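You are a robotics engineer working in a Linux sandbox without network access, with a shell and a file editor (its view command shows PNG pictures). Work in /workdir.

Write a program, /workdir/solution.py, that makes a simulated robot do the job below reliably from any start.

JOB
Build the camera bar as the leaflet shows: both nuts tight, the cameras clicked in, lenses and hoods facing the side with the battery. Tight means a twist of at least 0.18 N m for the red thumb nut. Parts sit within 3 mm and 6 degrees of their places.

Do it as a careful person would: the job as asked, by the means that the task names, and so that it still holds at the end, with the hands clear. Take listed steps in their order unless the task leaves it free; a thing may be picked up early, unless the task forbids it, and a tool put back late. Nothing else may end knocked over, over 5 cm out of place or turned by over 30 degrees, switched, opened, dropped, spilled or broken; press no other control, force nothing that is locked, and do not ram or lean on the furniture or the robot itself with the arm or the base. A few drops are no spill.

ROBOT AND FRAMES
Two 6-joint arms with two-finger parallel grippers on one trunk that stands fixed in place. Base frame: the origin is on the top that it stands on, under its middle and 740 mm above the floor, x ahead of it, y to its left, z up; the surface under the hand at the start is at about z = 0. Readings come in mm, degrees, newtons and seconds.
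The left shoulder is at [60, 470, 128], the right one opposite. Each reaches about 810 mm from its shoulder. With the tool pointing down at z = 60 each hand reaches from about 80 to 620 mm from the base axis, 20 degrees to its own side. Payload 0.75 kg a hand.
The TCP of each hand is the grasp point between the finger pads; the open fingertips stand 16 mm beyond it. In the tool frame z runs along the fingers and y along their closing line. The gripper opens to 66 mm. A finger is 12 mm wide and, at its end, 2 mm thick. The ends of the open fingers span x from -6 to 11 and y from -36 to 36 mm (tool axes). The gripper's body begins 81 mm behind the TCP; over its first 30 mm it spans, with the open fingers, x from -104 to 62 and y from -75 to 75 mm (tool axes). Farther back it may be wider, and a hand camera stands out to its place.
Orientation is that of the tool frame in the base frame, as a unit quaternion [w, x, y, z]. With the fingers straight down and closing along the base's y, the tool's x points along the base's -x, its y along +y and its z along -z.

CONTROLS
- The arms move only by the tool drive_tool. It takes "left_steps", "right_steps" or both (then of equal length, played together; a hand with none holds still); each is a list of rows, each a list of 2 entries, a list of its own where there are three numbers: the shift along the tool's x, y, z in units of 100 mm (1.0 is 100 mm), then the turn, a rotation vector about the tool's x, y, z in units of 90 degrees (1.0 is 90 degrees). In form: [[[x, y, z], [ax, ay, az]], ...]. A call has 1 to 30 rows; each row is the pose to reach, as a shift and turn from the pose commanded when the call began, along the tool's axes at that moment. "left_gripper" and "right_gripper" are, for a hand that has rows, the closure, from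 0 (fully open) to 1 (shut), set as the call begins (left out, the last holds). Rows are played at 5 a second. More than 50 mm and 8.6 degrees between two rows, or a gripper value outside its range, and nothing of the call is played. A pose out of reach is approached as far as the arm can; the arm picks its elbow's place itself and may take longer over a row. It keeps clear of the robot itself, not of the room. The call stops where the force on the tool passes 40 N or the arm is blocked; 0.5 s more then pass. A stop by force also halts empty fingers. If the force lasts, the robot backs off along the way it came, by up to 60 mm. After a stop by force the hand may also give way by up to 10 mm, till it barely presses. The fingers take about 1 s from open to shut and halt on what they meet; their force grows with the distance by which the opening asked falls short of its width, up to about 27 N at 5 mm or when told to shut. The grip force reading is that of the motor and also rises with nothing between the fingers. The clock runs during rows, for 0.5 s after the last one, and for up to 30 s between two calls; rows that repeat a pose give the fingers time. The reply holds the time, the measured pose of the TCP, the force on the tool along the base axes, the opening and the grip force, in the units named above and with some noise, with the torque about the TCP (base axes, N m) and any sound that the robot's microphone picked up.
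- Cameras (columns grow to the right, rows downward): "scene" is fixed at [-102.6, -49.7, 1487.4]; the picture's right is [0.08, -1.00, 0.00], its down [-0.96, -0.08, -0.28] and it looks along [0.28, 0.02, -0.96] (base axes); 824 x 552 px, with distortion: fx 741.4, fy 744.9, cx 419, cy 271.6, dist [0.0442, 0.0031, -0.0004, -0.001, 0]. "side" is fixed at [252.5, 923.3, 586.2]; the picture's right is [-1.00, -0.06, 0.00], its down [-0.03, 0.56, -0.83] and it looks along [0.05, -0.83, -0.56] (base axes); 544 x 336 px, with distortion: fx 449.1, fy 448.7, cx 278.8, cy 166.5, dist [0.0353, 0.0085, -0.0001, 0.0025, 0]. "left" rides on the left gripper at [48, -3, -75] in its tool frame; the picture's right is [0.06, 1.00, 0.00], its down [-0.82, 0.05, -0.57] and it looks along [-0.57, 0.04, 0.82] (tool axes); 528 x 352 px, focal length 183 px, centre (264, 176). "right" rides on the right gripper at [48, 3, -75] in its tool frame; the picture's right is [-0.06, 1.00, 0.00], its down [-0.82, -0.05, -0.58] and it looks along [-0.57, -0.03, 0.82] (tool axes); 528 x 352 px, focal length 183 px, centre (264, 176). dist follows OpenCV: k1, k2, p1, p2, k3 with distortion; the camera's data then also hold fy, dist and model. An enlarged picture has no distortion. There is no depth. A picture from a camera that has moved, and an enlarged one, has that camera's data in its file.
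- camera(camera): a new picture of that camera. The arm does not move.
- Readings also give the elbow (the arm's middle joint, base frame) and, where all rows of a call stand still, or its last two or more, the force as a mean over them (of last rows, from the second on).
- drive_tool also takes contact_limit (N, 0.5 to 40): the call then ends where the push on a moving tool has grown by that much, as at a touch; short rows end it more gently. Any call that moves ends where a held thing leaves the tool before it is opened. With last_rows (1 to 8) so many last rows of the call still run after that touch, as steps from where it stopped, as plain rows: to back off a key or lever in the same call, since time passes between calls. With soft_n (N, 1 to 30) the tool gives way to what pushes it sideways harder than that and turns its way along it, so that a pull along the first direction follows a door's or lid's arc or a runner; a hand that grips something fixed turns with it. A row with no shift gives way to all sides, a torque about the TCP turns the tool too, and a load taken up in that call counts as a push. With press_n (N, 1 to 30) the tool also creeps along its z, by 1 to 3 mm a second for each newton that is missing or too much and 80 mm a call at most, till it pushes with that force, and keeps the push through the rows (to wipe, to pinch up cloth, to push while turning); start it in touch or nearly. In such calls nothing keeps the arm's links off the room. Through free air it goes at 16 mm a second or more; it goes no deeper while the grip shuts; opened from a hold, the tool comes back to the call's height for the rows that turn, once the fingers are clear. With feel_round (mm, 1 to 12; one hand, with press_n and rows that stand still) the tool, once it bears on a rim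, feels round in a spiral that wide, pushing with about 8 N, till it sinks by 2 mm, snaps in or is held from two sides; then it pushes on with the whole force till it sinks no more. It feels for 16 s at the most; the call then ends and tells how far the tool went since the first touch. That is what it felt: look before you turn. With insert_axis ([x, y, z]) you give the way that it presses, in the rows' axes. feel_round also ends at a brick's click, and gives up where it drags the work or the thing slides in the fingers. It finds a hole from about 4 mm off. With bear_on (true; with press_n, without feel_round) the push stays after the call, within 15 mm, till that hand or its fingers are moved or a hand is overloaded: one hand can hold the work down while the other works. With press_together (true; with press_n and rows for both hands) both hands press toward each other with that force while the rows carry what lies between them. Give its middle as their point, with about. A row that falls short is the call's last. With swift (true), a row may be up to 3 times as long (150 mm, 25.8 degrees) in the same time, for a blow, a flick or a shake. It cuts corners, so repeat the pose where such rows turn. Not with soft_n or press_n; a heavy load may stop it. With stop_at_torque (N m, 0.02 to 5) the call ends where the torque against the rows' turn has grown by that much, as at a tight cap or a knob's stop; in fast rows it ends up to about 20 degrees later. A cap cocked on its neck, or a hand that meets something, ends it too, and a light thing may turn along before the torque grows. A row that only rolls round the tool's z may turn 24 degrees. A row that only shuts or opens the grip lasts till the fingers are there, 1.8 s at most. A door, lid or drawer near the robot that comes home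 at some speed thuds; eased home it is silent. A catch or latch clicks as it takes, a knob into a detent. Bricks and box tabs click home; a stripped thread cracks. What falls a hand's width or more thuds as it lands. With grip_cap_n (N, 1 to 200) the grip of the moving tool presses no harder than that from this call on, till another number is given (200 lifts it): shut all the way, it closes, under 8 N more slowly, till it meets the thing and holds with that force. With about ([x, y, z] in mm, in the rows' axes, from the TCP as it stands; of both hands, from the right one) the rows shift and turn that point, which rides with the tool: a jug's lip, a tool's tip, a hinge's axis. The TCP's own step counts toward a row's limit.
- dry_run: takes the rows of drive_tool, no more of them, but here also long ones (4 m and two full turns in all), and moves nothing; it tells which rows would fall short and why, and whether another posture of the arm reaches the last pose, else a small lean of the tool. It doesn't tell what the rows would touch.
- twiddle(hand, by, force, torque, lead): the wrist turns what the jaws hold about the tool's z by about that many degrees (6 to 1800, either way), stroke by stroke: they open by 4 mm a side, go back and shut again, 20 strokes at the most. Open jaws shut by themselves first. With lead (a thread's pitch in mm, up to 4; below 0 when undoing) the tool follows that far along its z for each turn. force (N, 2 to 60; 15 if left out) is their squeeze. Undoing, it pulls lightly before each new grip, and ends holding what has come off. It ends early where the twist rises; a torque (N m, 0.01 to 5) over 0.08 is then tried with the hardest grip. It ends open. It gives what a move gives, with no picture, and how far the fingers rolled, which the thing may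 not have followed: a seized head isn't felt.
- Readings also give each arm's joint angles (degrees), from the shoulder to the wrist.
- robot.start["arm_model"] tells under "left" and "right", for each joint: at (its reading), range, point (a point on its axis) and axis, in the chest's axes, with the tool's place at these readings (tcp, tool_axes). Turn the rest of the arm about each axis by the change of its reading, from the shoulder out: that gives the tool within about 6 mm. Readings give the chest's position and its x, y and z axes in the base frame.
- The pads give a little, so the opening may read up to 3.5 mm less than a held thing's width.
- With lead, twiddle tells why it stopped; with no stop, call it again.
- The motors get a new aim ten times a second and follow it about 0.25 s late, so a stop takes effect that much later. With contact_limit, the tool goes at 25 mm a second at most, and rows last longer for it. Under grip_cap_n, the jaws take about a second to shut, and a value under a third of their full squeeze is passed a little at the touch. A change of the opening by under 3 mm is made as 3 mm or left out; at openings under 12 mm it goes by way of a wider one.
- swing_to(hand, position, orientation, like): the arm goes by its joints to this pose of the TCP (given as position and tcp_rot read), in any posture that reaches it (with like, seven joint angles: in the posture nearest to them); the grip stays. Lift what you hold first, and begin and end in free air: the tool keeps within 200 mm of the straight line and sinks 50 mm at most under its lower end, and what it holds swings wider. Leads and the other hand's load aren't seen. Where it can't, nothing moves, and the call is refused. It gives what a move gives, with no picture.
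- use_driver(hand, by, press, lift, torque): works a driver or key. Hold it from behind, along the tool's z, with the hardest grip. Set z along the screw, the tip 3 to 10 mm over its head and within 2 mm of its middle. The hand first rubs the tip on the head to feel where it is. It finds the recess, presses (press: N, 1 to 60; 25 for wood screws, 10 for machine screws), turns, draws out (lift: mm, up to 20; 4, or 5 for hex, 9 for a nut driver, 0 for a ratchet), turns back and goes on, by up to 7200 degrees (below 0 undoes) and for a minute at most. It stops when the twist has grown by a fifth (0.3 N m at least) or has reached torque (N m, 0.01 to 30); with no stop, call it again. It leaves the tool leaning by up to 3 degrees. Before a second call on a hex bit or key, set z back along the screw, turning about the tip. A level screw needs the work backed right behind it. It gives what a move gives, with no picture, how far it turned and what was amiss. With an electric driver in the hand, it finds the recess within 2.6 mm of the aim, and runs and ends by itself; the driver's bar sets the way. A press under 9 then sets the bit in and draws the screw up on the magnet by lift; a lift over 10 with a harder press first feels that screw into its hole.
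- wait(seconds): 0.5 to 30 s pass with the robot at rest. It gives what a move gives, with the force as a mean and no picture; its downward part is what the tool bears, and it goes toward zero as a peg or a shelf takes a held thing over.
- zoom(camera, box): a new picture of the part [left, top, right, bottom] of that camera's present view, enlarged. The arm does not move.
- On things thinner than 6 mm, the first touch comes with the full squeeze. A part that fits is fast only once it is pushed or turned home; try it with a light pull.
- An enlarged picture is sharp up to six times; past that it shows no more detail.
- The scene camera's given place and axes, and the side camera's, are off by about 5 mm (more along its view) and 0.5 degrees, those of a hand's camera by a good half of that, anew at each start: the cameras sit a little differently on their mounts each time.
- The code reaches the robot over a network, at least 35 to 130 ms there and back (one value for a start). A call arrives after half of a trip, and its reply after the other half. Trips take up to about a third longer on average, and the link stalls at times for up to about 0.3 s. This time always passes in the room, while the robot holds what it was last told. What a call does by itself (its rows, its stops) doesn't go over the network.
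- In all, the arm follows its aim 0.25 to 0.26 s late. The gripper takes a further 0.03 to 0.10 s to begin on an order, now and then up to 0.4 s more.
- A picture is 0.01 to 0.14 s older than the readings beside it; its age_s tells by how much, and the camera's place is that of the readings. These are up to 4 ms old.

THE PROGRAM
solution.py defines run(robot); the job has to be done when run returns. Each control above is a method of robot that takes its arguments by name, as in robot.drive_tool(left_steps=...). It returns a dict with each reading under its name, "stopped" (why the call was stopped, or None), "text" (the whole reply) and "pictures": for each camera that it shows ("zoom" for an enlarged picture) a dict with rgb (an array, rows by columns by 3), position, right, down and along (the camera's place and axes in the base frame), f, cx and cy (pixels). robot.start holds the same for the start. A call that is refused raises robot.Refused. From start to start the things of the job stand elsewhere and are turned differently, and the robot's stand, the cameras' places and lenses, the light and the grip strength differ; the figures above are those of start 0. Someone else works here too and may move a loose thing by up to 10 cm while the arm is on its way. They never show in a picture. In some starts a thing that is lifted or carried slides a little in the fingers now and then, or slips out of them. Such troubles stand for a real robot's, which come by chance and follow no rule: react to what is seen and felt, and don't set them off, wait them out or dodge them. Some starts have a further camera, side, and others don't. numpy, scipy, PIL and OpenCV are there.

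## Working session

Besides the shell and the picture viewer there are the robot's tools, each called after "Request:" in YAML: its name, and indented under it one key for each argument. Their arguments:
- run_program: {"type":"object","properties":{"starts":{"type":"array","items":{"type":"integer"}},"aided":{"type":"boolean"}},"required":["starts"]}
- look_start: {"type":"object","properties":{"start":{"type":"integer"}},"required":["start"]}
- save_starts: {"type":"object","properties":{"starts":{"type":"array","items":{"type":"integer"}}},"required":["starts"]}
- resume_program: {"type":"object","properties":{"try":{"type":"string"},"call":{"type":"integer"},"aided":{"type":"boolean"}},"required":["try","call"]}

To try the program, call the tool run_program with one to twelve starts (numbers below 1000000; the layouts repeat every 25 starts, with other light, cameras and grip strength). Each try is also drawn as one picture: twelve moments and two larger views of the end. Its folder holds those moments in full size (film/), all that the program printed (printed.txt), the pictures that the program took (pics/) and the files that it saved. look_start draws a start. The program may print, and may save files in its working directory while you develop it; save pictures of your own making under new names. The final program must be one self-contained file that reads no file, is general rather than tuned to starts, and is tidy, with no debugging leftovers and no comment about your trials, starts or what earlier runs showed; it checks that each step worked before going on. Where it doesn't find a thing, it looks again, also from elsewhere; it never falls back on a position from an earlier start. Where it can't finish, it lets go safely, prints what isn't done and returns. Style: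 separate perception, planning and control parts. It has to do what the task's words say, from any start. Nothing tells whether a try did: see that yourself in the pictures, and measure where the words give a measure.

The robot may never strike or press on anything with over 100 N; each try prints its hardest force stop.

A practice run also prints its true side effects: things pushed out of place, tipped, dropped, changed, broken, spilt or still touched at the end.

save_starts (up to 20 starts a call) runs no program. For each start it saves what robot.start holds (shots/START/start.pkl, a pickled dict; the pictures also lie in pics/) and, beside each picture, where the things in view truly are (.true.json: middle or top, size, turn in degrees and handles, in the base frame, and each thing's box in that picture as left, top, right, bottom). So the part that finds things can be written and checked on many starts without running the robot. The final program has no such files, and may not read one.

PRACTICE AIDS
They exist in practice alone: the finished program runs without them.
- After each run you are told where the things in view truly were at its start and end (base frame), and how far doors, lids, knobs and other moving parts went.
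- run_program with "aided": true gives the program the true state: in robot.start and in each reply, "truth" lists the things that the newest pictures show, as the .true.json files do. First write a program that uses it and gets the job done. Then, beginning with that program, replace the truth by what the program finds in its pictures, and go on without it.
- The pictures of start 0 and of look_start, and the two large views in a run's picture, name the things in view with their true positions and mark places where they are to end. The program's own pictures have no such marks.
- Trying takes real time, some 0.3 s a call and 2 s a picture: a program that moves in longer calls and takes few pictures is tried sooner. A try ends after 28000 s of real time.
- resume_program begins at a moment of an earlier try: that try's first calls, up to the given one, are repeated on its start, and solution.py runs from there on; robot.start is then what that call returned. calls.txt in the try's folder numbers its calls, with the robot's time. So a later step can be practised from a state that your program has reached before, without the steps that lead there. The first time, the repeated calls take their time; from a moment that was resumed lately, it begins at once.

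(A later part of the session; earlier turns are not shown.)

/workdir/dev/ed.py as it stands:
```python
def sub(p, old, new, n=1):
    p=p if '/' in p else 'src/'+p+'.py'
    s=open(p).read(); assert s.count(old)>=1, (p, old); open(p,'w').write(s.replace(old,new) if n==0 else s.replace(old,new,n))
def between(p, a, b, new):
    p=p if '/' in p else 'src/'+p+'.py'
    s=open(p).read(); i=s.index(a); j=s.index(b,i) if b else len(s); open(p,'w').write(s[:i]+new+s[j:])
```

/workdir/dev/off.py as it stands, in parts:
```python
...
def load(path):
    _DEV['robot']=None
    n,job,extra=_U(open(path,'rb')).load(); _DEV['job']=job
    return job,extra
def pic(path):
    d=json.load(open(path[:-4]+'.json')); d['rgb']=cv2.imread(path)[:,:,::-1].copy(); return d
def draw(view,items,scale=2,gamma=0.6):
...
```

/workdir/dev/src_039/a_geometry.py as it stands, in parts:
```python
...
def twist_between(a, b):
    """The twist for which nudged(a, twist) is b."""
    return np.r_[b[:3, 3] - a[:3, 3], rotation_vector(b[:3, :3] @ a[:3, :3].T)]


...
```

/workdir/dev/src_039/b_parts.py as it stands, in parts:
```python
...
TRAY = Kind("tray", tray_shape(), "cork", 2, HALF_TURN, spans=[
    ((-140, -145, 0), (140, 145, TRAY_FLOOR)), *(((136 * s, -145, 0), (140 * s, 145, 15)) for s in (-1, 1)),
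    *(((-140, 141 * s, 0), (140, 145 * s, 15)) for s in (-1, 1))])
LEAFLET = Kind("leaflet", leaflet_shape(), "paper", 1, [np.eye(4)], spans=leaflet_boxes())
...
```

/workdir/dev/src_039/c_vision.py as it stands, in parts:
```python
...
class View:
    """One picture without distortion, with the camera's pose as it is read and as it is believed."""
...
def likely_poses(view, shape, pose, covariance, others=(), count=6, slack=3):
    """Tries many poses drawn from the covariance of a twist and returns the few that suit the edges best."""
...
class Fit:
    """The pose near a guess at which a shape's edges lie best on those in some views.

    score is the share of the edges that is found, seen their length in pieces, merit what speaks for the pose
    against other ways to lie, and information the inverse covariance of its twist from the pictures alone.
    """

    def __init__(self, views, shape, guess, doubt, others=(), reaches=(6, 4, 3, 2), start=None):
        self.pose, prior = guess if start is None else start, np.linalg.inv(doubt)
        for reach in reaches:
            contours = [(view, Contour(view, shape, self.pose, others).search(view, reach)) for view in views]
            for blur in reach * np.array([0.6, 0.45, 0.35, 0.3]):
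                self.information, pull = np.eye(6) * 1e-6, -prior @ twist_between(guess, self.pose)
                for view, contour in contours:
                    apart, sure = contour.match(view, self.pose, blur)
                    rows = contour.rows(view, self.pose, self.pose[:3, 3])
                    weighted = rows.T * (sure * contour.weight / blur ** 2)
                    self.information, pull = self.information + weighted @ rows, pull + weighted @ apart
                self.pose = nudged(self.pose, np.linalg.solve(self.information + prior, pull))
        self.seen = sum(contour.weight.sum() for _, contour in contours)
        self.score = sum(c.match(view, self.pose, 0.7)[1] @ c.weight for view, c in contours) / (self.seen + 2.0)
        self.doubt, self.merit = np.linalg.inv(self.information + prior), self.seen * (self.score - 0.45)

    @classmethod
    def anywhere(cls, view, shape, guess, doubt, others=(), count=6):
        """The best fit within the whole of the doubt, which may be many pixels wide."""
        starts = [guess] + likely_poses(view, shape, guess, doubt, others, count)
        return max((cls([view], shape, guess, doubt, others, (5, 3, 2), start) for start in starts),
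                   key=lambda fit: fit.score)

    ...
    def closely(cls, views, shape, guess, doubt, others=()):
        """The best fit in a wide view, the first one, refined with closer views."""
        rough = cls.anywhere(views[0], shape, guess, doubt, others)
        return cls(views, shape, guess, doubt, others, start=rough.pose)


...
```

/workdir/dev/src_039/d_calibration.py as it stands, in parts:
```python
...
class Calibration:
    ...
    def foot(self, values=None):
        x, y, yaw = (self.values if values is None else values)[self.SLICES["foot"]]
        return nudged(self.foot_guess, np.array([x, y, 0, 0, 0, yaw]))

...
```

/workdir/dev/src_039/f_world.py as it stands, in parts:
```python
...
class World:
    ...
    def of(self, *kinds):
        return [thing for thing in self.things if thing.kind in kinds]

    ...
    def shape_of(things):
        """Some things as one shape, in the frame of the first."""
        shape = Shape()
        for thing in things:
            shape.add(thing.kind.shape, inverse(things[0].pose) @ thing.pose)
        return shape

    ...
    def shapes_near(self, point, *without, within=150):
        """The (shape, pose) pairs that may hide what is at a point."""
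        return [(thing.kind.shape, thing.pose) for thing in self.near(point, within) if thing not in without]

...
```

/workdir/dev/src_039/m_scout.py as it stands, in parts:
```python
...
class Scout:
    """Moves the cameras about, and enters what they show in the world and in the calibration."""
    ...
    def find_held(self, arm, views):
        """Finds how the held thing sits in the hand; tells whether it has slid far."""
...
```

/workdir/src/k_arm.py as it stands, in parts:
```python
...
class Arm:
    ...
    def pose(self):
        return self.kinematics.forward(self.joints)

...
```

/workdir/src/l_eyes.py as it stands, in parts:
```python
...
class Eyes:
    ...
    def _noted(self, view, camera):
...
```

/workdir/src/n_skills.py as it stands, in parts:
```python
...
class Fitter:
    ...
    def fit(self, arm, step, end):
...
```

```bash
cd /workdir; cat src/c_vision.py src/m_scout.py | tail -c +29501; cat dev/t35.py; cat dev/off.py
```

```text
0]
            log("  review", thing.kind.name, mark)  # DEV
            if mark is not None and mark < 0.5:
                world.lose(thing)

    def hand_views(self):
        """Views from the hands all over the table, beginning near where things were missed."""
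        points = list(itertools.product((330, 130, 520), (-480, -300, -100, 100, 300, 480)))
        misses = [place[:2] for kind, place in self.world.missed.items() if self.world.lacking([kind])]
        for x, y in sorted(points, key=lambda point: min((np.hypot(*(point - place)) for place in misses), default=0)):
            arm = self.arms["left" if y > 0 else "right"]
            self.mover.park(self.mover.other(arm))
            choices = vantages(self.mover.router(arm), arm.mount, np.array([x, y, 0.0]), (330, 420), 25)
            if self.mover.go_near(arm, choices, 2000 * arm.kinematics.forward(choices)[:, 2, 2]) is not None:
                yield self.eyes.wide(arm.hand)

    def take_from(self, survey, kinds, least):
        """Enters the missing things that earn a least mark in a survey; tells whether all are known now."""
        world = self.world
        for thing in world.things:
            survey.take(thing.kind, thing.pose)
        if survey.view.camera == "scene" and not world.of(LEAFLET):
            world.side = max(world.side, survey.right_edge())
            world.add(LEAFLET, survey.leaflet())
        for group in ([FOOT, TRAY], PARTS):
            for kind, pose in survey.find(world.lacking(kind for kind in group if kind in kinds), least):
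                thing = world.add(kind, pose)
                thing.familiar = not survey.effort
                if kind is UPRIGHT and pose[2, 2] > 0.99 and not any(t.kind is HOLDER for t in world.near(pose[:3, 3], 0)):
                    world.add(HOLDER, pose)
                if survey.effort < 2:
                    thing.vote(votes_in(survey.plain, kind, pose) * {CAMERA: 1.0, HOOD: 0.5}.get(kind, 0.0))
        world.surveyed = world.surveyed or kinds != [FOOT]
        return not world.lacking(kind for kind in kinds if kind is not TRAY)

    def inspect(self, arm, thing):
        """Finds a loose thing, and those round it, from where the hand stands."""
        kind, guess, wide = thing.kind, thing.levelled, self.eyes.wide(arm.hand)
        others = self.world.shapes_near(thing.middle, thing, *self.world.of(TRAY))
        close = self.eyes.close(arm.hand, apply(guess, kind.shape.points), 18 if thing.familiar else 35)
        views = [wide.around(thing.middle, np.linalg.norm(kind.size) + 30, 0.6), close]
        lie, level = Lie(views, kind, guess, thing.level is not None, others), self.world.level_under(thing)
        log("  inspect", kind.name, lie.fit.score, lie.fit.seen, twist_between(guess, lie.fit.pose))  # DEV
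        if lie.fit.score < 0.65 or not thing.familiar:
            lie.reconsider(level)
        keep_picture(close, [(kind.shape, lie.fit.pose)], "see")  # DEV
        if not lie.convinces(thing.familiar) or self.world.overlaps(thing, lie.fit.pose):
            self.world.forget(thing)
            raise Mishap(f"the {kind.name} is not where it was")
        for holder in self.world.of(HOLDER) if kind is UPRIGHT and lie.fit.pose[2, 2] > 0.99 else ():
            if np.linalg.norm(holder.pose[:3, 3] - thing.pose[:3, 3]) < 20:
                holder.pose = lie.fit.pose
        thing.found_at(lie.fit.pose, level if lie.flat else None)
        thing.vote(votes_in(close, kind, thing.pose, others) * (0.4 if kind is HOOD else 1.0))
        for other in set(self.world.near(thing.middle, 70)) & set(self.world.loose(TRAY, *PARTS)) - {thing}:
            fit = Fit([wide], other.kind.shape, other.levelled, Lie.FLAT / 2, self.world.shapes_near(other.middle, other))
            log("   neighbour", other.kind.name, fit.score, fit.seen, twist_between(other.pose, fit.pose))  # DEV
            if fit.score > 0.55 and fit.seen > 8:
                other.pose = fit.pose

    def find_held(self, arm, views):
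        """Finds how the held thing sits in the hand; tells whether it has slid far."""
        thing, tool = arm.thing, views[0].tool
        guess, others = tool @ inverse(arm.grasp.pose), self.world.shapes_near(thing.middle, thing)
        fit = fit_pinched(views, thing.kind, guess, tool @ shift(*PINCH), others)
        log("  held", fit.score, fit.seen, twist_between(inverse(tool) @ guess, inverse(tool) @ fit.pose))  # DEV
        if not shows(views[-1], thing.kind, fit):
            keep_picture(views[-1], [(thing.kind.shape, fit.pose)], "lost")  # DEV
            raise Mishap(f"the {thing.kind.name} is not where the hand should have it")
        thing.pose = fit.pose
        arm.grasp = Grasp(inverse(thing.pose) @ tool, arm.grasp.width)
        return not np.less(gap_between(guess, fit.pose), (12, 14)).all()

    def check_held(self, arm):
        arm.thing.pose = arm.pose @ inverse(arm.grasp.pose)
        views = [self.eyes.wide(arm.hand), self.eyes.close(arm.hand, apply(arm.thing.pose, arm.thing.kind.shape.points))]
        self.find_held(arm, views)
        keep_picture(views[-1], [(arm.thing.kind.shape, arm.thing.pose)], "held")  # DEV
        arm.grasp.pose = inverse(arm.thing.vote(votes_in(views[-1], arm.thing.kind, arm.thing.pose))) @ arm.grasp.pose

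    def show(self, arm):
        """Holds a thing up to the scene camera, a few times if need be, to see which way round it is."""
        thing = arm.thing
        for _ in range(3):
            choices = showings(self.mover.router(arm), thing, arm.grasp, self.eyes.outlook("scene"))
            heights, strides = arm.kinematics.forward(choices)[:, 2, 3], Router.stride(choices, arm.joints)
            if self.mover.go_near(arm, choices, 2.0 * heights - 2.0 * np.minimum(strides, 200)) is None:
                break
            view = self.eyes.close("scene", apply(thing.pose, thing.kind.shape.points), 30)
            view.blockers = [(finger_shape(arm.opening), arm.pose)]
            fit = Fit.closely([view.around(thing.middle, 80, 0.7), view], thing.kind.shape, thing.pose, np.diag([5, 5, 4, 1, 1, 1]) ** 2)
            log("  shown", fit.score, twist_between(thing.pose, fit.pose))  # DEV
            keep_picture(view, [(thing.kind.shape, fit.pose)], "show")  # DEV
            arm.grasp.pose = inverse(thing.vote(votes_in(view, thing.kind, fit.pose))) @ arm.grasp.pose
            if len(thing.options) == 1:
                break

    def find_build(self, views):
        """Finds the build, and then its bar and its foot apart, as the uprights have some play between them."""
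        world = self.world
        others = world.shapes_near(world.foot.middle, *world.built, *world.of(TRAY, LEAFLET), within=280)
        fit = Fit.closely(views, world.shape_of(world.built), world.foot.levelled, self.STANDING, others)
        log("  build", fit.score, fit.seen, twist_between(world.foot.pose, fit.pose))  # DEV
        if fit.score < 0.45:
            keep_picture(views[0], [(world.shape_of(world.built), fit.pose)], "lost")  # DEV
            raise Mishap("the foot is not where it was")
        world.move(world.built, fit.pose)
        bar = [thing for thing in world.built if thing.kind in (RAIL, NUT, CRADLE, CAMERA, HOOD)]
        if bar:
            self.refine(views, bar)
            self.refine(views, [thing for thing in world.built if thing.kind in (FOOT, RECORDER, BATTERY)])

    def refine(self, views, things):
        """Follows things that may have slid a little together."""
        others = self.world.shapes_near(things[0].middle, *things, within=230)
        fit = Fit(views, self.world.shape_of(things), things[0].pose, self.SLIDING, others, (4, 3, 2))
        log("  refine", things[0].kind.name, len(things), fit.score, fit.seen, twist_between(things[0].pose, fit.pose))  # DEV
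        if fit.score > 0.5:
            self.world.move(things, fit.pose)

    def site_views(self, arm, step):
        """A wide view, and close ones of where a step's part meets what carries it."""
        place = self.world.place_of(step)
        points = [[(x, 0, z) for z in (0, 45)] for x in STUD_X] if step.kind is RAIL else [
            [(x, y, z) for x in step.kind.size[0] / 2 * np.array([-1, 1]) for y in step.kind.size[1] / 2 * np.array([-1, 1])
             for z in (0, step.depth + 30)]]
        return [self.eyes.wide(arm.hand)] + [self.eyes.close(arm.hand, apply(place, group)) for group in points]

    def take_aim(self, arm, step):
        """Finds the held part and what will carry it in the same pictures; tells the tool's pose that brings it in."""
        thing, views = arm.thing, self.site_views(arm, step)
        if self.find_held(arm, views):
            raise Mishap(f"the {thing.kind.name} has slid in the hand")
        self.find_build(views)
        for carrier in step.carriers:
            self.refine(views, [carrier.thing])
        keep_picture(views[-1], [(thing.kind.shape, thing.pose), (self.world.shape_of(self.world.built), self.world.foot.pose)], "aim")  # DEV
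        return thing.kind.alike(self.world.place_of(step) @ step.entry, thing.pose) @ arm.grasp.pose

    def find_at_place(self, arm, step, thing):
        """Finds a part that has been let go at its place; tells the twist by which it is off, in the place's axes."""
        views = self.site_views(arm, step)
        self.find_build(views)
        place = thing.kind.alike(self.world.place_of(step), thing.pose)
        others = self.world.shapes_near(thing.middle, thing)
        fits = [Fit.closely(views, thing.kind.shape, guess, np.diag([1.5, 1.5, 3.0, 2.0, 2.0, 2.0]) ** 2, others)
                for guess in (place, nudged(place, twist_between(place, thing.pose) * 0.6))]
        fit = max(fits, key=lambda fit: fit.score)
        off = twist_between(np.eye(4), inverse(place) @ fit.pose)
        log("  seat", fit.score, fit.seen, off)  # DEV
        keep_picture(views[-1], [(thing.kind.shape, fit.pose), (self.world.shape_of(self.world.built), self.world.foot.pose)], "seat")  # DEV
        if not shows(views[-1], thing.kind, fit):
            self.world.forget(thing)
            raise Mishap(f"the {thing.kind.name} is not at its place")
        thing.pose, thing.level = fit.pose, None
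        return off
exec(open('/workdir/dev/off.py').read())
job,(arm,step)=load('/workdir/runs/039_start35/state/884.pkl'); w=job.world; E=job.scout.eyes; P='/workdir/runs/039_start35/pics/'
def views_at(n): return [E._noted(View(pic(P+f)),'left') for f in ('%d_left.png'%n,'%d_zoom.png'%(n+1))]
true=shift(313,-44)@turn(2,-89); print(twist_between(true,w.foot.pose))
ims=[]; foot0=w.foot.pose.copy()
for n in (946,949,952,955,967):
    vs=views_at(n); job.scout.find_held(arm,vs)
    others=w.shapes_near(w.foot.middle,*w.built,*w.of(TRAY,LEAFLET),within=280); shape=w.shape_of(w.built)
    res=[]
    for s in [w.foot.levelled]+likely_poses(vs[0],shape,w.foot.levelled,Scout.STANDING,others,10):
        r=Fit(vs[:1],shape,w.foot.levelled,Scout.STANDING,others,(5,3,2),s); f=Fit(vs,shape,w.foot.levelled,Scout.STANDING,others,start=r.pose); res.append((f.score,f.seen,r.score,twist_between(foot0,f.pose),np.sqrt(np.diag(f.doubt))[:3],f.pose))
    res.sort(key=lambda r:-r[0])
    for r in res[:1]+res[4:5]+res[-1:]: print(n,'%.2f %.0f %.2f'%r[:3],r[3],r[4])
    if n in(946,952): ims.append(draw(vs[0],[(arm.thing.kind.shape,arm.thing.pose),(shape,res[0][-1])],2))
cv2.imwrite('/workdir/pics/v.png',np.vstack(ims))
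"""offline helpers: exec(open('/workdir/dev/off.py').read())"""
import glob, json, pickle, sys, os, types
os.environ['OMP_NUM_THREADS']='1'
for _f in sorted(glob.glob('/workdir/src/*.py'))+['/workdir/dev/harness.py']: exec(compile(open(_f).read(),_f,'exec'),globals())
def log(*a):
    if VERBOSE: print(*map(_fmt,a))
VERBOSE=True
def keep_picture(*a): pass
def load(path):
    _DEV['robot']=None
    n,job,extra=_U(open(path,'rb')).load(); _DEV['job']=job
    return job,extra
def pic(path):
    d=json.load(open(path[:-4]+'.json')); d['rgb']=cv2.imread(path)[:,:,::-1].copy(); return d
def draw(view,items,scale=2,gamma=0.6):
    im=cv2.resize((255*(view.image[:,:,::-1]/255.)**gamma).astype(np.uint8),None,fx=scale,fy=scale,interpolation=cv2.INTER_CUBIC)
    for k,(shape,pose) in enumerate(items):
        c=Contour(view,shape,pose,[it for j,it in enumerate(items) if j!=k])
        for p,h in zip(c.pixels,c.half):
            a=((p-h*0.5+0.5)*scale-0.5)*16; b=((p+h*0.5+0.5)*scale-0.5)*16
            cv2.line(im,tuple(int(x) for x in a),tuple(int(x) for x in b),((0,255,0),(255,0,255))[k%2],1,cv2.LINE_AA,4)
    return im
```

```bash
cd /workdir; export OMP_NUM_THREADS=1; python3 - <<'E'
exec(open('dev/ed.py').read())
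sub('c_vision','''        self.doubt, self.merit = np.linalg.inv(self.information + prior), self.seen * (self.score - 0.45)
''','''        self.doubt, self.merit = np.linalg.inv(self.information + prior), self.seen * (self.score - 0.45)
        moved = twist_between(guess, self.pose)
        self.surprise = min(moved @ prior @ moved, 50.0)
''')
sub('c_vision','''                   key=lambda fit: fit.score)

    @classmethod
    def closely''','''                   key=lambda fit: fit.score - 0.004 * fit.surprise)

    @classmethod
    def closely''')
sub('c_vision','''against other ways to lie, and information the inverse covariance of its twist from the pictures alone.''','''against other ways to lie, surprise its squared distance from the guess in standard deviations, and
    information the inverse covariance of its twist from the pictures alone.''')
E
cat > dev/t36.py <<'E'
exec(open('/workdir/dev/off.py').read())
job,(arm,step)=load('/workdir/runs/039_start35/state/884.pkl'); w=job.world; E=job.scout.eyes; P='/workdir/runs/039_start35/pics/'
def views_at(n): return [E._noted(View(pic(P+f)),'left') for f in ('%d_left.png'%n,'%d_zoom.png'%(n+1))]
foot0=w.foot.pose.copy()
for n in (946,949,952,955,967):
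    vs=views_at(n); job.scout.find_held(arm,vs)
    others=w.shapes_near(w.foot.middle,*w.built,*w.of(TRAY,LEAFLET),within=280); shape=w.shape_of(w.built)
    res=[]
    for s in [w.foot.levelled]+likely_poses(vs[0],shape,w.foot.levelled,Scout.STANDING,others,6):
        r=Fit(vs[:1],shape,w.foot.levelled,Scout.STANDING,others,(5,3,2),s); print(n,'%.3f %.1f'%(r.score,r.surprise),np.round(twist_between(foot0,r.pose),1))
    f=Fit.closely(vs,shape,w.foot.levelled,Scout.STANDING,others); print('  ->',f.score,np.round(twist_between(foot0,f.pose),1))
E
python3 dev/t36.py 2>&1 | tail -50
```

```text
  held 0.79 72.37 [0.12 -0.07 -0.12 -0.33 0.28 0.17]
946 0.580 3.0 [ 1.9  0.3 -0.8  0.4  0.3 -1.1]
946 0.699 13.4 [ 4.5 -0.2 -2.4  0.4  0.4 -1.8]
946 0.700 12.8 [ 4.4 -0.3 -2.4  0.4  0.4 -1.7]
946 0.701 13.1 [ 4.4 -0.2 -2.4  0.4  0.4 -1.7]
946 0.700 13.1 [ 4.5 -0.2 -2.5  0.4  0.4 -1.7]
946 0.699 12.8 [ 4.4 -0.3 -2.4  0.4  0.4 -1.7]
946 0.699 12.7 [ 4.4 -0.3 -2.4  0.4  0.4 -1.6]
  -> 0.6721420618979203 [ 4.7 -0.1 -2.6  0.4  0.5 -2. ]
  held 0.79 72.57 [-0.13 -0.05 -0 0.22 -0.28 -0.11]
949 0.610 3.9 [ 1.   0.3 -0.3  0.6  0.3 -0.7]
949 0.661 49.2 [ 7.4 -2.3 -5.3  0.4  0.5 -1.2]
949 0.662 49.2 [ 7.4 -2.3 -5.3  0.4  0.5 -1.2]
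949 0.605 4.2 [ 1.1  0.4 -0.3  0.6  0.4 -0.9]
949 0.668 49.0 [ 7.4 -2.3 -5.3  0.4  0.5 -1.2]
949 0.609 4.6 [ 1.1  0.4 -0.3  0.6  0.4 -1. ]
949 0.665 49.3 [ 7.4 -2.3 -5.3  0.4  0.5 -1.2]
  -> 0.6673188230049087 [ 0.5  0.1 -0.3  0.6  0.2  0.1]
  held 0.78 68.25 [0.59 -0.04 -0.62 0.43 2.31 -0.2]
952 0.634 1.4 [ 0.9  0.4 -0.5  0.4  0.  -0.5]
952 0.646 1.2 [ 0.8  0.3 -0.5  0.4  0.  -0.4]
952 0.636 1.3 [ 0.9  0.4 -0.5  0.4  0.  -0.5]
952 0.653 1.1 [ 0.7  0.3 -0.5  0.4 -0.  -0.3]
952 0.648 1.1 [ 0.8  0.3 -0.5  0.4 -0.  -0.3]
952 0.651 1.1 [ 0.7  0.3 -0.5  0.4 -0.  -0.3]
952 0.649 1.1 [ 0.8  0.3 -0.5  0.4 -0.  -0.3]
  -> 0.7006515427976294 [ 0.6  0.2 -0.4  0.4  0.   0. ]
  held 0.79 65.88 [0.97 -0.16 -0.57 0.14 0.38 0.19]
955 0.602 6.7 [ 2.1  0.7 -0.7  0.6  0.5 -1.5]
955 0.699 18.9 [ 5.1 -0.8 -3.3  0.4  0.4 -1.3]
955 0.701 19.0 [ 5.1 -0.8 -3.3  0.4  0.4 -1.3]
955 0.698 19.1 [ 5.1 -0.8 -3.3  0.4  0.4 -1.4]
955 0.700 18.9 [ 5.1 -0.8 -3.3  0.4  0.4 -1.3]
955 0.699 19.2 [ 5.1 -0.8 -3.3  0.4  0.5 -1.4]
955 0.698 18.8 [ 5.1 -0.8 -3.3  0.4  0.4 -1.3]
  -> 0.6625757237171281 [ 5.4 -0.9 -3.5  0.3  0.5 -1.6]
  held 0.78 63.86 [-0.24 -0.14 0.04 0.26 -0.47 -0.32]
967 0.668 2.3 [ 1.2  0.  -0.8  0.6  0.3  0.1]
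967 0.661 2.4 [ 1.2  0.  -0.8  0.6  0.3  0. ]
967 0.671 2.3 [ 1.1 -0.  -0.8  0.6  0.2  0.2]
967 0.663 2.2 [ 1.1 -0.  -0.8  0.6  0.2  0.2]
967 0.675 2.6 [ 1.2  0.  -0.8  0.6  0.3  0.1]
  -> 0.6876913501455693 [ 0.9  0.  -0.8  0.6  0.2  0.4]
```

```bash
cd /workdir; cat src/g_planner.py src/f_world.py
```

```text
# ======================================================================================
# PLANNING: ways through the room
# ======================================================================================

class Router:
    """Plans one arm's ways among fixed boxes, with the boxes that ride on its tool."""

    def __init__(self, kinematics, in_hand, obstacles):
        self.kinematics, self.in_hand = kinematics, in_hand
        self.obstacles, self.base = obstacles, kinematics.base()

    def clearance(self, joints, enough=30.0):
        body = self.kinematics.body(joints, self.in_hand)
        return np.minimum(body.clearance(self.obstacles, enough), self.own_room(joints, enough))

    def own_room(self, joints, enough):
        """How far the hand keeps from the base of its own arm."""
        return self.in_hand.at(self.kinematics.forward(joints)).clearance(self.base, enough)

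    @staticmethod
    def stride(a, b):
        """About how far the hand's farthest corner moves between joint angles, in mm."""
        return np.linalg.norm((a - b) * (9, 9, 7, 4, 4, 2), axis=-1)

    def route(self, start, goal, trail=()):
        """Joint angles from the start to the goal, with straight stretches between them, or None.

        trail holds joint angles by which the arm has come, and which may lead it out again.
        """
        for clear in (24.0, 13.0, 6.0):
            way = self._route(start, goal, trail, clear)
            if way is not None:
                return way
        return None

    def _route(self, start, goal, trail, clear):
        """A way that keeps so many mm clear; near its two ends it may be as tight as they are."""
        ends = np.array([start, goal])
        tools, tight = self.kinematics.forward(ends), self.clearance(ends)

        def free(a, b):
            joints = np.linspace(a, b, int(self.stride(a, b) / 14) + 2)
            away = np.linalg.norm(self.kinematics.forward(joints)[:, None, :3, 3] - tools[:, :3, 3], axis=-1)
            needed = np.minimum((np.minimum(tight, clear) - 1.5 + 0.25 * np.maximum(away - 45, 0)).min(axis=1), clear)
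            return (self.clearance(joints) >= needed).all()

        if free(start, goal):
            return ends
        random = np.random.default_rng(0)
        exits = [shift(*far * way) @ tool for tool in tools for far in (45, 85, 145) for way in
                 (Z, -tool[:3, 2], *(turn(2, yaw_of(tool) + angle)[:3, 0] + 0.05 * Z for angle in range(0, 360, 45)))]
        lifted = [end - (0, up, bend, 0, -0.5 * (up + bend), 0)
                  for end in ends for up in (8, 18, 32, 46) for bend in (-15, 0, 20)]
        swung = [end + (waist, 0, 0, 0, 0, 0) for end in ends for waist in (-60, -30, 30, 60)]
        nodes = np.vstack([self.kinematics.solve(np.array(exits)), lifted, swung, *trail])
        least = min(tight.min() - 1.5, clear)
        for spread in (0, 20) if clear < 10 else (0,):
            stray = nodes[random.integers(len(nodes), size=3 * spread)] + random.normal(0, spread, (3 * spread, 6))
            nodes = np.vstack([nodes, stray])
            nodes = nodes[(self.kinematics.room(nodes) > -2) & (self.clearance(nodes) > least)]
            way = self._search(np.vstack([ends, nodes]), least, free)
            if way is not None:
                return way
        return None

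    def _search(self, nodes, least, free):
        """The shortest way from the first node to the second whose stretches prove free.

        While none does, ever more points of all long stretches are tried at once for the least clearance.
        """
        lengths, proven = self.stride(nodes[:, None], nodes) + 60.0, set()
        for attempt in range(200):
            share = {6: 0.5, 12: 0.27, 18: 0.73, 40: 0.13, 50: 0.87}.get(attempt)
            if share:
                a, b = np.nonzero(np.triu(lengths > 250))
                hit = self.clearance(nodes[a] + share * (nodes[b] - nodes[a]), least + 1) < least
                lengths[a[hit], b[hit]] = lengths[b[hit], a[hit]] = 0.0
            before = dijkstra(lengths, indices=1, return_predecessors=True)[1]
            if before[0] < 0:
                return None
            way = [0]
            while way[-1] != 1:
                way.append(before[way[-1]])
            for a, b in sorted(set(zip(way, way[1:])) - proven, key=lambda pair: lengths[pair]):
                if not free(nodes[a], nodes[b]):
                    lengths[a, b] = lengths[b, a] = 0.0
                    break
                proven.add((a, b))
            else:
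                return nodes[way]
        return None


# ======================================================================================
# PLANNING: grasps, and where to set a part down to grasp it anew
# ======================================================================================

PINCH = 9.0 * Z

# For each kind: the axis along which the fingers close, its width there, and the points to pinch, best first.
GRIPS = {
    UPRIGHT: [(1, 20.0, [(0, 0, 78), (0, 0, 58)])],
    RAIL: [(1, 36.0, [(0, 0, 9.5), (0, 0, 11), (0, 0, 12.5), (0, 0, 13.5)])],
    NUT: [(1, 25.5, [(0, 0, 10), (0, 0, 12), (0, 0, 5)])],
    CRADLE: [(1, 34.8, [(0, 0, 11), (0, 0, 14), (0, 0, 7), (14, 0, 11)]), (0, 58.8, [(0, 0, 13), (0, 0, 10), (0, 0, 7)])],
    CAMERA: [(0, 52.0, [(0, 0, 42), (0, 0, 31), (0, 0, 20)]), (1, 28.0, [(0, 0, 44), (0, 0, 31), (0, 0, 18)])],
    HOOD: [(0, 58.8, [(0, 4, 15), (0, 4, 11)])],
    BATTERY: [(1, 28.0, [(x, 0, 50) for x in (5, 0, 10, 15, 20)] + [(0, 0, 32), (0, 0, 14)])],
    RECORDER: [(1, 50.0, [(0, 0, 20)] + [(x, 0, 22.5) for x in (0, 12, 6, 18)] + [(0, 0, 8)])],
}
AWKWARD_GRIPS = {CAMERA: [(2, 62.0, [(0, 0, 31)])], HOOD: [(1, 49.5, [(0, 0, 19)])]}


class Grasp:
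    """A pose of the tool in a part's frame, with the part's width between the fingers."""

    def __init__(self, pose, width, cost=0.0):
        self.pose, self.width, self.cost = pose, width, cost
        self.opening = min(width + 9.0, 66.0)


def grasps_of(kind, awkward):
    """The grasps all round a kind; the awkward ones, across it or by the fingertips, are for where there is little room."""
    angles = [a + b for a in (0, 90, 180, 270) for b in (0, 5, 10, 15, 22, 30, 38, 45, 52, 60, 68, 75, 80, 85)]
    grasps = []
    for order, (axis, width, points) in enumerate(GRIPS[kind] + awkward * AWKWARD_GRIPS.get(kind, [])):
        across, cost = (turn(2, 90), np.eye(4), turn(0, 90))[axis], 0.4 * order if order < len(GRIPS[kind]) else 3.0
        for (rank, point), angle, flip in itertools.product(enumerate(points), angles, (0, 180)):
            pose = shift(*point) @ across @ turn(1, angle) @ turn(2, flip) @ shift(*-PINCH)
            for back in (0, 5, 10) if awkward else (0,):
                if not back or (np.abs(apply(pose, (0, 0, 11 - back)) - kind.middle) < kind.size / 2).all():
                    grasps.append(Grasp(pose @ shift(z=-back), width, cost + 0.25 * rank + 0.4 * back))
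    return grasps


class Transfer:
    """One carry: the hand takes the part, seen as lying at start, with a grasp and sets it down at end."""

    def __init__(self, hand, grasp, start, end, last, cost):
        self.hand, self.grasp, self.start, self.end, self.last, self.cost = hand, grasp, start, end, last, cost


class Station:
    """A pose at which a part is taken or set down, with the cost of each hand and grasp there.

    rise is how far the part is lifted there, back how far the open hand draws back, tilt how far it may lean,
    and gate a shift by which the lifted part comes in.
    """

    RISE, CLEAR = 34.0, 34.0

    def __init__(self, planner, pose, rise=RISE, back=42.0, tilt=62.0, weight=1.0, gate=np.eye(4)):
        self.planner, self.rise, self.back, self.gate, self.checked = planner, rise, back, gate, False
        self.poses = pose @ np.array(planner.kind.symmetries)
        self.tools = self.poses[:, None] @ planner.poses
        self.costs = np.full((len(HANDS),) + self.tools.shape[:2], np.inf)
        lean = np.degrees(np.arccos(np.clip(-self.tools[..., 2, 2], -1, 1)))
        usable = (lean <= tilt) & (np.abs(self.tools[..., 2, 1]) < 0.6)
        tools = self.tools[usable]
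        lever = apply(pose, planner.kind.middle) - tools[:, :3, 3] - tools[:, :3, :3] @ PINCH
        cost = weight * (lean[usable] / 35) ** 2 + np.linalg.norm(lever[:, :2], axis=1) / 25
        for index, hand in enumerate(HANDS):
            kinematics = planner.world.kinematics[hand]
            room = kinematics.room(kinematics.solve(self.key_poses(tools)))
            self.costs[index][usable] = np.where(room.min(axis=0) > 1.5, cost + np.maximum(1 - room[0] / 22, 0) ** 2 * 1.5, np.inf)
        for hand, tool in planner.world.shunned:
            self.costs[HANDS.index(hand)] += np.clip(1.2 - self.distances(tool) / 30, 0, 1.2)

    def distances(self, tool):
        """How far each grasp's tool is from a pose, a degree counting for about as much as a mm."""
        return np.linalg.norm((self.tools - tool)[..., :3, :] * (50, 50, 50, 1), axis=(-2, -1))

    def key_poses(self, tools):
        keys = [tools, tools @ shift(z=-self.back), shift(z=self.rise) @ tools]
        return np.array(keys + [self.gate @ key for key in keys[1:] if self.gate[:3, 3].any()])

    def check(self, obstacles, least=1.0):
        """Rules out the grasps with which the robot's boxes come nearer than least to an obstacle or the parked arm.

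        Those that leave the fingers little room get dearer, and so do those near the base, which the robot may refuse.
        """
        self.checked, planner = True, self.planner
        part = planner.kind.boxes.at(self.poses[0])
        for (index, hand), opening in itertools.product(enumerate(HANDS), set(planner.openings)):
            which = np.isfinite(self.costs[index]) & (planner.openings == opening)
            if not which.any():
                continue
            tools, fingers = self.tools[which], gripper_boxes(opening)
            router = Router(planner.world.kinematics[hand], fingers, Boxes.join(obstacles, planner.parked[hand]))
            keys = self.key_poses(tools)
            between = np.concatenate([keys, [tools @ shift(z=-self.back / 2), shift(z=self.rise / 2) @ tools]])
            joints = router.kinematics.solve(between)
            free = (router.clearance(joints).min(axis=0) > least) & (fingers.at(tools).clearance(part) > 1.9)
            roomy = fingers.grown(np.array([4, 4, -1])).at(tools).clearance(obstacles[1:])
            cramped = np.clip(-roomy / 4, 0, 1) + (40 - router.own_room(joints[:3], 40.0).min(axis=0)) / 8
            self.costs[index][which] += np.where(free, cramped, np.inf)

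    def favour(self, hand, tool):
        """Makes all grasps dearer but those of this hand with the tool near this pose."""
        self.costs += 1.5
        self.costs[HANDS.index(hand)] -= np.clip(1.5 - self.distances(tool) / 12, 0, 1.5)

    @property
    def best(self):
        """The cost of each hand and grasp with the best of the part's symmetries."""
        return self.costs.min(axis=1).ravel()


class GraspPlanner:
    """Finds the cheapest chain of carries that brings a part to a step's place.

    held is the hand and grasp that have it now. The first carry only sets the part aside if its step is not yet due,
    or if it is held and still not plain which way round it is.
    """

    REGRASP = 3.0

    def __init__(self, world, thing, step, parked, held=None, awkward=False):
        self.world, self.thing, self.kind, self.step = world, thing, thing.kind, step
        self.parked, self.held, self.awkward, self.unsure = parked, held, awkward, len(thing.options) > 1
        self.early = step is not world.next_step or bool(held) and self.unsure
        self.grasps = ([held[1]] if held else []) + grasps_of(thing.kind, awkward)
        self.poses = np.array([grasp.pose for grasp in self.grasps])
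        self.openings = np.array([grasp.opening for grasp in self.grasps])
        self.own = np.tile([grasp.cost for grasp in self.grasps], len(HANDS))
        self.future = Boxes.join(world.obstacles(thing), *world.boxes_before(step))

    def hemmed_in(self):
        """Whether the room and the grown build will leave hardly any grasp, even with all loose parts gone."""
        start, world = Station(self, self.thing.pose), self.world
        start.check(Boxes.join(world.obstacles(*world.loose(*PARTS)), *world.boxes_before(self.step)))
        return np.isfinite(start.costs).sum() < 6

    def plan(self, near=None):
        """The first carry of the best chain, or None; near is a hand and a pose that it had better keep."""
        if self.held:
            start, first = None, np.full(len(self.own), np.inf)
            first[HANDS.index(self.held[0]) * len(self.grasps)] = 0.0
        else:
            start = Station(self, self.thing.pose)
            start.check(self.world.obstacles(self.thing))
            if near:
                start.favour(*near)
            first = start.best
            if self.unsure:
                covers_spots = np.abs(self.poses[:, :3, 1] @ self.kind.spots[0, 1]) > 0.7
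                first += 6.0 * np.tile(covers_spots, len(HANDS))
        if not np.isfinite(first).any():
            return None
        step = self.step
        goal = Station(self, self.world.place_of(step) @ step.entry, step.depth + 10, Station.CLEAR, step.lean, 2.0,
                       self.world.gate_of(step))
        goal.check(self.future, -1.0 if self.awkward else 1.0)
        direct = None if self.early else self.chain(start, first, goal, [])
        return direct if direct and direct.cost <= 5 else self.chain(start, first, goal, self.free_stations())

    def chain(self, start, first, goal, stations):
        """The first carry of the best chain by way of up to three stations, which are checked only as they are used."""
        fresh = np.tile(np.where((np.arange(len(self.grasps)) == 0) & bool(self.held), np.inf, 0.0), len(HANDS))
        while True:
            values, chain = goal.best + self.own, []
            costs = np.array([station.best for station in stations]).reshape(-1, len(values))
            for level in range(3 if stations else 0):
                onward = costs + values + fresh
                via = costs + onward.min(axis=1, keepdims=True) + self.REGRASP + self.own
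                if self.early and level == 2:
                    values = np.full(len(values), np.inf)
                chain.insert(0, (via.min(axis=0) < values, via.argmin(axis=0), onward.argmin(axis=1)))
                values = np.minimum(values, via.min(axis=0))
            choice = int(np.argmin(first + values))
            if not np.isfinite(first[choice] + values[choice]):
                return None
            used, link = [], choice
            for better, station, onward in chain:
                if better[link]:
                    used.append(stations[station[link]])
                    link = onward[station[link]]
            if all(station.checked for station in used):
                break
            next(station for station in used if not station.checked).check(self.future)
        hand, grasp = divmod(choice, len(self.grasps))
        start, end = (s and s.poses[s.costs[hand, :, grasp].argmin()] for s in (start, (used + [goal])[0]))
        return Transfer(HANDS[hand], self.grasps[grasp], start, end, not used, first[choice] + values[choice])

    def free_stations(self):
        """Stations at free spots of the table and the trays, for the ways in which the part stands well."""
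        kind, world = self.kind, self.world
        fixed = Boxes.join(world.obstacles(self.thing)[1:], *(arm.base() for arm in world.kinematics.values()))
        spots = world.spots(20)
        on_pocket = world.foot.pose @ shift(-25, -30, 28)
        stations = [Station(self, on_pocket)] if kind is RAIL and kind.boxes.at(on_pocket).clearance(fixed) > -1 else []
        overturns = [alike for alike in kind.lookalikes if alike[2, 2] < 0]
        for rest, overturn in itertools.product(kind.rests.values(), [np.eye(4)] + overturns):
            if self.worth_resting(rest @ overturn):
                for yaw in range(0, 360 // len(kind.symmetries), 30):
                    poses = spots @ turn(2, yaw) @ rest @ overturn
                    room = kind.boxes.at(poses).clearance(fixed.above(TRAY_FLOOR + 1), 60.0)
                    stations += [Station(self, poses[k]) for k in self.spread_out(spots, room)]
        return stations

    def worth_resting(self, lying):
        """Whether to set the part down in this way: upright or as it lies, or any way while it is far from upright."""
        up = self.thing.pose[2, :3]
        return lying[2, 2] > 0.9 or lying[2, :3] @ up > 0.9 or up[2] < -0.3 or self.kind is CAMERA and lying[2, 1] > 0.9

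    @staticmethod
    def spread_out(spots, room):
        """The roomiest spots near some points between and before the arms."""
        chosen = set()
        for point in ((200, 0), (170, -130), (170, 130), (330, -200), (330, 200), (380, -370), (380, 370)):
            merit = np.where(room > 14, room - 0.25 * np.linalg.norm(spots[:, :2, 3] - point, axis=1), -np.inf)
            if np.isfinite(merit.max()):
                chosen.add(int(merit.argmax()))
        return chosen


# ======================================================================================
# PLANNING: what stands where
# ======================================================================================

class Thing:
    """A thing that lies flat on a level, or askew if that is None.

    votes tell how well each of its kind's lookalikes suits what has been seen, familiar that there is little doubt
    about how it lies, and vetted that it has been made sure that a hand can still take it when its turn comes.
    """

    def __init__(self, kind, pose, level):
        self.kind, self.pose, self.level = kind, pose, level
        self.votes, self.familiar, self.vetted = np.zeros(len(kind.lookalikes)), False, False

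    @property
    def middle(self):
        return apply(self.pose, self.kind.middle)

    @property
    def options(self):
        """The lookalikes that it may still be."""
        return [k for k, votes in enumerate(self.votes) if votes > self.votes.max() - 1.0]

    @property
    def levelled(self):
        return self.pose if self.level is None else self.kind.levelled(self.pose, self.level)

    def found_at(self, pose, level):
        """Takes the pose that a close look has shown; if that is quite another, the votes so far are void."""
        pose = self.kind.alike(pose, self.pose)
        if gap_between(self.pose, pose)[1] > 45:
            self.votes[:] = 0.0
        self.pose, self.level, self.familiar = pose, level, True

    def vote(self, votes):
        """Takes in votes, and takes the thing to be turned as the best lookalike; tells that turn."""
        alikes, votes = self.kind.lookalikes, self.votes + votes
        best, votes = alikes[votes.argmax()], np.maximum(votes - votes.max(), -2.5)
        self.pose = self.pose @ best
        self.votes = np.array([votes[np.argmin([np.abs(best @ a - b).max() for b in alikes])] for a in alikes])
        return best


class World:
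    """The things that have been found, the build's steps, and the room that the robot must keep out of.

    doubted holds things that were not there when a hand came, missed the place where each kind was last lost, and
    shunned the (hand, pose) pairs that led to mishaps. side and far tell how far to the right and ahead the room is free.
    """

    TABLE = Boxes.between(((-400, -900, -100), (1100, 900, 0)))
    UNKNOWN = Boxes.between(((0, -400, 0), (700, 400, 120)), ((200, -600, 0), (700, 600, 120)))
    MAST = Boxes.between(((-52, -52, 0), (52, 52, 45)), ((-300, -32, 0), (32, 32, 900)))

    def __init__(self, kinematics):
        self.kinematics, self.steps = kinematics, leaflet_steps()
        self.clear()

    def clear(self):
        self.things, self.doubted, self.shunned, self.missed = [], [], [], {}
        self.surveyed, self.side, self.far = False, 580.0, 660.0

    def of(self, *kinds):
        return [thing for thing in self.things if thing.kind in kinds]

    def add(self, kind, pose):
        """Notes a thing; as it stands on the table, the wall can only begin beyond it."""
        middle, flat = apply(pose, kind.middle), np.abs(pose[2, :3]).max() > 0.998
        self.things.append(Thing(kind, pose, 0.0 if kind in (FOOT, TRAY, LEAFLET) else self.level_at(middle) if flat else None))
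        self.side = max(self.side, -middle[1] + 50)
        self.far = max(self.far, pose[0, 3] + 200 if kind is LEAFLET else middle[0] + 45)
        return self.things[-1]

    def lose(self, thing):
        self.things.remove(thing)
        if thing.familiar:
            self.missed[thing.kind] = thing.middle

    def forget(self, thing):
        self.lose(thing)
        self.doubted.append(thing)

    def doubt_at(self, kind, point):
        """What speaks against a thing at a point: that it was looked for there in vain, or was lost far from it."""
        letdowns = sum(thing.kind is kind and np.linalg.norm(thing.middle - point) < 15 for thing in self.doubted)
        away = np.hypot(*(self.missed.get(kind, point) - point)[:2])
        return 0.15 * letdowns + 0.15 * np.clip(away / 150 - 0.8, 0, 1)

    def lacking(self, kinds):
        """How many things are yet to be found of each of these kinds that is not complete."""
        return {kind: kind.count - len(self.of(kind)) for kind in kinds if len(self.of(kind)) < kind.count}

    @property
    def foot(self):
        return self.of(FOOT)[0]

    @property
    def built(self):
        return [self.foot] + [step.thing for step in self.steps if step.thing]

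    @property
    def next_step(self):
        return next((step for step in self.steps if not step.fast), None)

    @property
    def exposed(self):
        """The steps whose parts are only put on, with nothing on them yet, so that they could be knocked off."""
        covered = [carrier for step in self.steps if step.thing for carrier in step.carriers]
        return [step for step in self.steps if step.thing and step.kind in (CRADLE, HOOD) and step not in covered]

    def loose(self, *kinds):
        return [thing for thing in self.of(*kinds) if thing not in self.built]

    @staticmethod
    def move(things, pose):
        """Moves the first of some things to a pose, and the others with it."""
        change = pose @ np.linalg.inv(things[0].pose)
        for thing in things:
            thing.pose = change @ thing.pose

    @staticmethod
    def shape_of(things):
        """Some things as one shape, in the frame of the first."""
        shape = Shape()
        for thing in things:
            shape.add(thing.kind.shape, inverse(things[0].pose) @ thing.pose)
        return shape

    def place_of(self, step):
        """Where a step's part goes, given how the parts that carry it sit."""
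        nominal = self.foot.pose @ step.place
        if not step.carriers or not all(carrier.thing for carrier in step.carriers):
            return nominal
        places = [c.kind.alike(c.thing.pose, self.foot.pose @ c.place) @ inverse(c.place) @ step.place for c in step.carriers]
        if step.kind is RAIL:
            a, b = (apply(c.thing.pose, (0, 0, 126)) for c in step.carriers)
            return shift(*(a + b) / 2 - 26 * Z) @ turn(2, np.degrees(np.arctan2(*(b - a)[1::-1])))
        if step.kind is NUT:
            return frame(nominal[:3, :3], places[0][:3, 3])
        return places[0]

    def last_step(self, kind):
        return [step for step in self.steps if step.kind is kind][-1]

    def boxes_before(self, step):
        """The room that the parts will take which have yet to be built in before a step."""
        return [early.kind.boxes.at(self.foot.pose @ early.place) for early in self.steps[:self.steps.index(step)]
                if not early.thing]

    def gate_of(self, step):
        """The shift from a step's place to where the hand comes down."""
        return shift(*-step.gate * self.foot.pose[:3, 1])

    def level_at(self, point):
        """The height of what a thing would lie on at a point."""
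        for kind, half, level in ((FOOT, (122, 63), 14.0), (TRAY, (138, 143), TRAY_FLOOR)):
            if any((np.abs(apply(inverse(thing.pose), point)[:2]) < half).all() for thing in self.of(kind)):
                return level
        return 0.0

    def level_under(self, thing):
        """The height from which a thing rises, though it may lean on something."""
        if thing.level is not None:
            return thing.level
        return max(self.level_at(thing.middle), thing.middle[2] - thing.kind.height(thing.pose) / 2 - 12)

    def overlaps(self, thing, pose):
        """Whether a thing at a pose would be where another part is known to be."""
        boxes = thing.kind.boxes.at(pose)
        return any(other.familiar and boxes.clearance(other.kind.boxes.at(other.pose)) < -9
                   for other in self.loose(thing.kind) if other is not thing)

    def spots(self, step):
        """Poses all over that part of the table and the trays which the hands reach well."""
        points = itertools.product(range(90, 500, step), range(-440, 441, step))
        return np.array([shift(x, y, self.level_at((x, y, 0))) for x, y in points])

    def near(self, point, distance):
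        return [thing for thing in self.things
                if np.linalg.norm(thing.middle - point) < distance + np.linalg.norm(thing.kind.size) / 2]

    def shapes_near(self, point, *without, within=150):
        """The (shape, pose) pairs that may hide what is at a point."""
        return [(thing.kind.shape, thing.pose) for thing in self.near(point, within) if thing not in without]

    def obstacles(self, *without):
        """The table first, the robot's mast, the room beyond the table, and the things."""
        wall = Boxes.between(((-400, -self.side - 200, 0), (1100, -self.side, 1200)), ((self.far, -900, 0), (1100, 900, 1200)))
        return Boxes.join(self.TABLE, self.MAST, wall, *(() if self.surveyed else (self.UNKNOWN,)),
                          *(thing.kind.boxes.at(thing.pose) for thing in self.things if thing not in without))
```

```bash
cd /workdir; export OMP_NUM_THREADS=1; python3 - <<'E'
exec(open('dev/ed.py').read())
sub('c_vision','''        moved = twist_between(guess, self.pose)
        self.surprise = min(moved @ prior @ moved, 50.0)
''','''        moved = twist_between(guess, self.pose)
        self.surprise = min(moved @ prior @ moved, 50.0)
        self.credit = self.score - 0.004 * self.surprise
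''')
sub('c_vision','key=lambda fit: fit.score - 0.004 * fit.surprise)','key=lambda fit: fit.credit)')
sub('c_vision','''        return cls(views, shape, guess, doubt, others, start=rough.pose)
''','''        starts = [rough.pose] + [guess] * int(rough.surprise > 6)
        return max((cls(views, shape, guess, doubt, others, start=start) for start in starts), key=lambda fit: fit.credit)
''')
sub('c_vision','''against other ways to lie, surprise its squared distance from the guess in standard deviations, and
    information the inverse covariance of its twist from the pictures alone.''','''against other ways to lie, surprise its squared distance from the guess in standard deviations, credit the
    score less a toll for that, and information the inverse covariance of its twist from the pictures alone.''')
E
cat > dev/t36.py <<'E'
exec(open('/workdir/dev/off.py').read())
job,(arm,step)=load('/workdir/runs/039_start35/state/884.pkl'); w=job.world; E=job.scout.eyes; P='/workdir/runs/039_start35/pics/'
def views_at(n): return [E._noted(View(pic(P+f)),'left') for f in ('%d_left.png'%n,'%d_zoom.png'%(n+1))]
foot0=w.foot.pose.copy(); ims=[]
for n in (946,949,952,955,967):
    vs=views_at(n); job.scout.find_held(arm,vs)
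    others=w.shapes_near(w.foot.middle,*w.built,*w.of(TRAY,LEAFLET),within=280); shape=w.shape_of(w.built)
    r=Fit.anywhere(vs[0],shape,w.foot.levelled,Scout.STANDING,others)
    for s in (r.pose,w.foot.levelled):
        f=Fit(vs,shape,w.foot.levelled,Scout.STANDING,others,start=s); print(n,'%.3f %.1f'%(f.score,f.surprise),np.round(twist_between(foot0,f.pose),1))
        if n==946: ims.append(draw(vs[0],[(arm.thing.kind.shape,arm.thing.pose),(shape,f.pose)],2))
    f=Fit.closely(vs,shape,w.foot.levelled,Scout.STANDING,others); print('  ->',f.score,np.round(twist_between(foot0,f.pose),1))
cv2.imwrite('/workdir/pics/v.png',np.vstack(ims))
E
python3 dev/t36.py 2>&1 | tail -50
```

```text
  held 0.79 72.37 [0.12 -0.07 -0.12 -0.33 0.28 0.17]
946 0.672 16.0 [ 4.7 -0.1 -2.6  0.4  0.5 -2. ]
946 0.657 1.9 [ 0.6 -0.  -0.6  0.5  0.   0.6]
  -> 0.6569618458120818 [ 0.6 -0.  -0.6  0.5  0.   0.6]
  held 0.79 72.57 [-0.13 -0.05 -0 0.22 -0.28 -0.11]
949 0.667 2.3 [ 0.5  0.1 -0.3  0.6  0.2  0.1]
949 0.670 2.1 [ 0.4  0.1 -0.4  0.6  0.2  0.1]
  -> 0.6673188230049087 [ 0.5  0.1 -0.3  0.6  0.2  0.1]
  held 0.78 68.25 [0.59 -0.04 -0.62 0.43 2.31 -0.2]
952 0.701 1.2 [ 0.6  0.2 -0.4  0.4  0.   0. ]
952 0.699 1.2 [ 0.6  0.2 -0.4  0.4  0.   0. ]
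  -> 0.7006515427976294 [ 0.6  0.2 -0.4  0.4  0.   0. ]
  held 0.79 65.88 [0.97 -0.16 -0.57 0.14 0.38 0.19]
955 0.663 22.4 [ 5.4 -0.9 -3.5  0.3  0.5 -1.6]
955 0.664 2.0 [ 0.4  0.2 -0.6  0.6  0.2  0.5]
  -> 0.6642141357076736 [ 0.4  0.2 -0.6  0.6  0.2  0.5]
  held 0.78 63.86 [-0.24 -0.14 0.04 0.26 -0.47 -0.32]
967 0.688 2.6 [ 0.9  0.  -0.8  0.6  0.2  0.4]
967 0.695 2.8 [ 0.9  0.  -0.8  0.7  0.2  0.4]
  -> 0.6876913501455693 [ 0.9  0.  -0.8  0.6  0.2  0.4]
```

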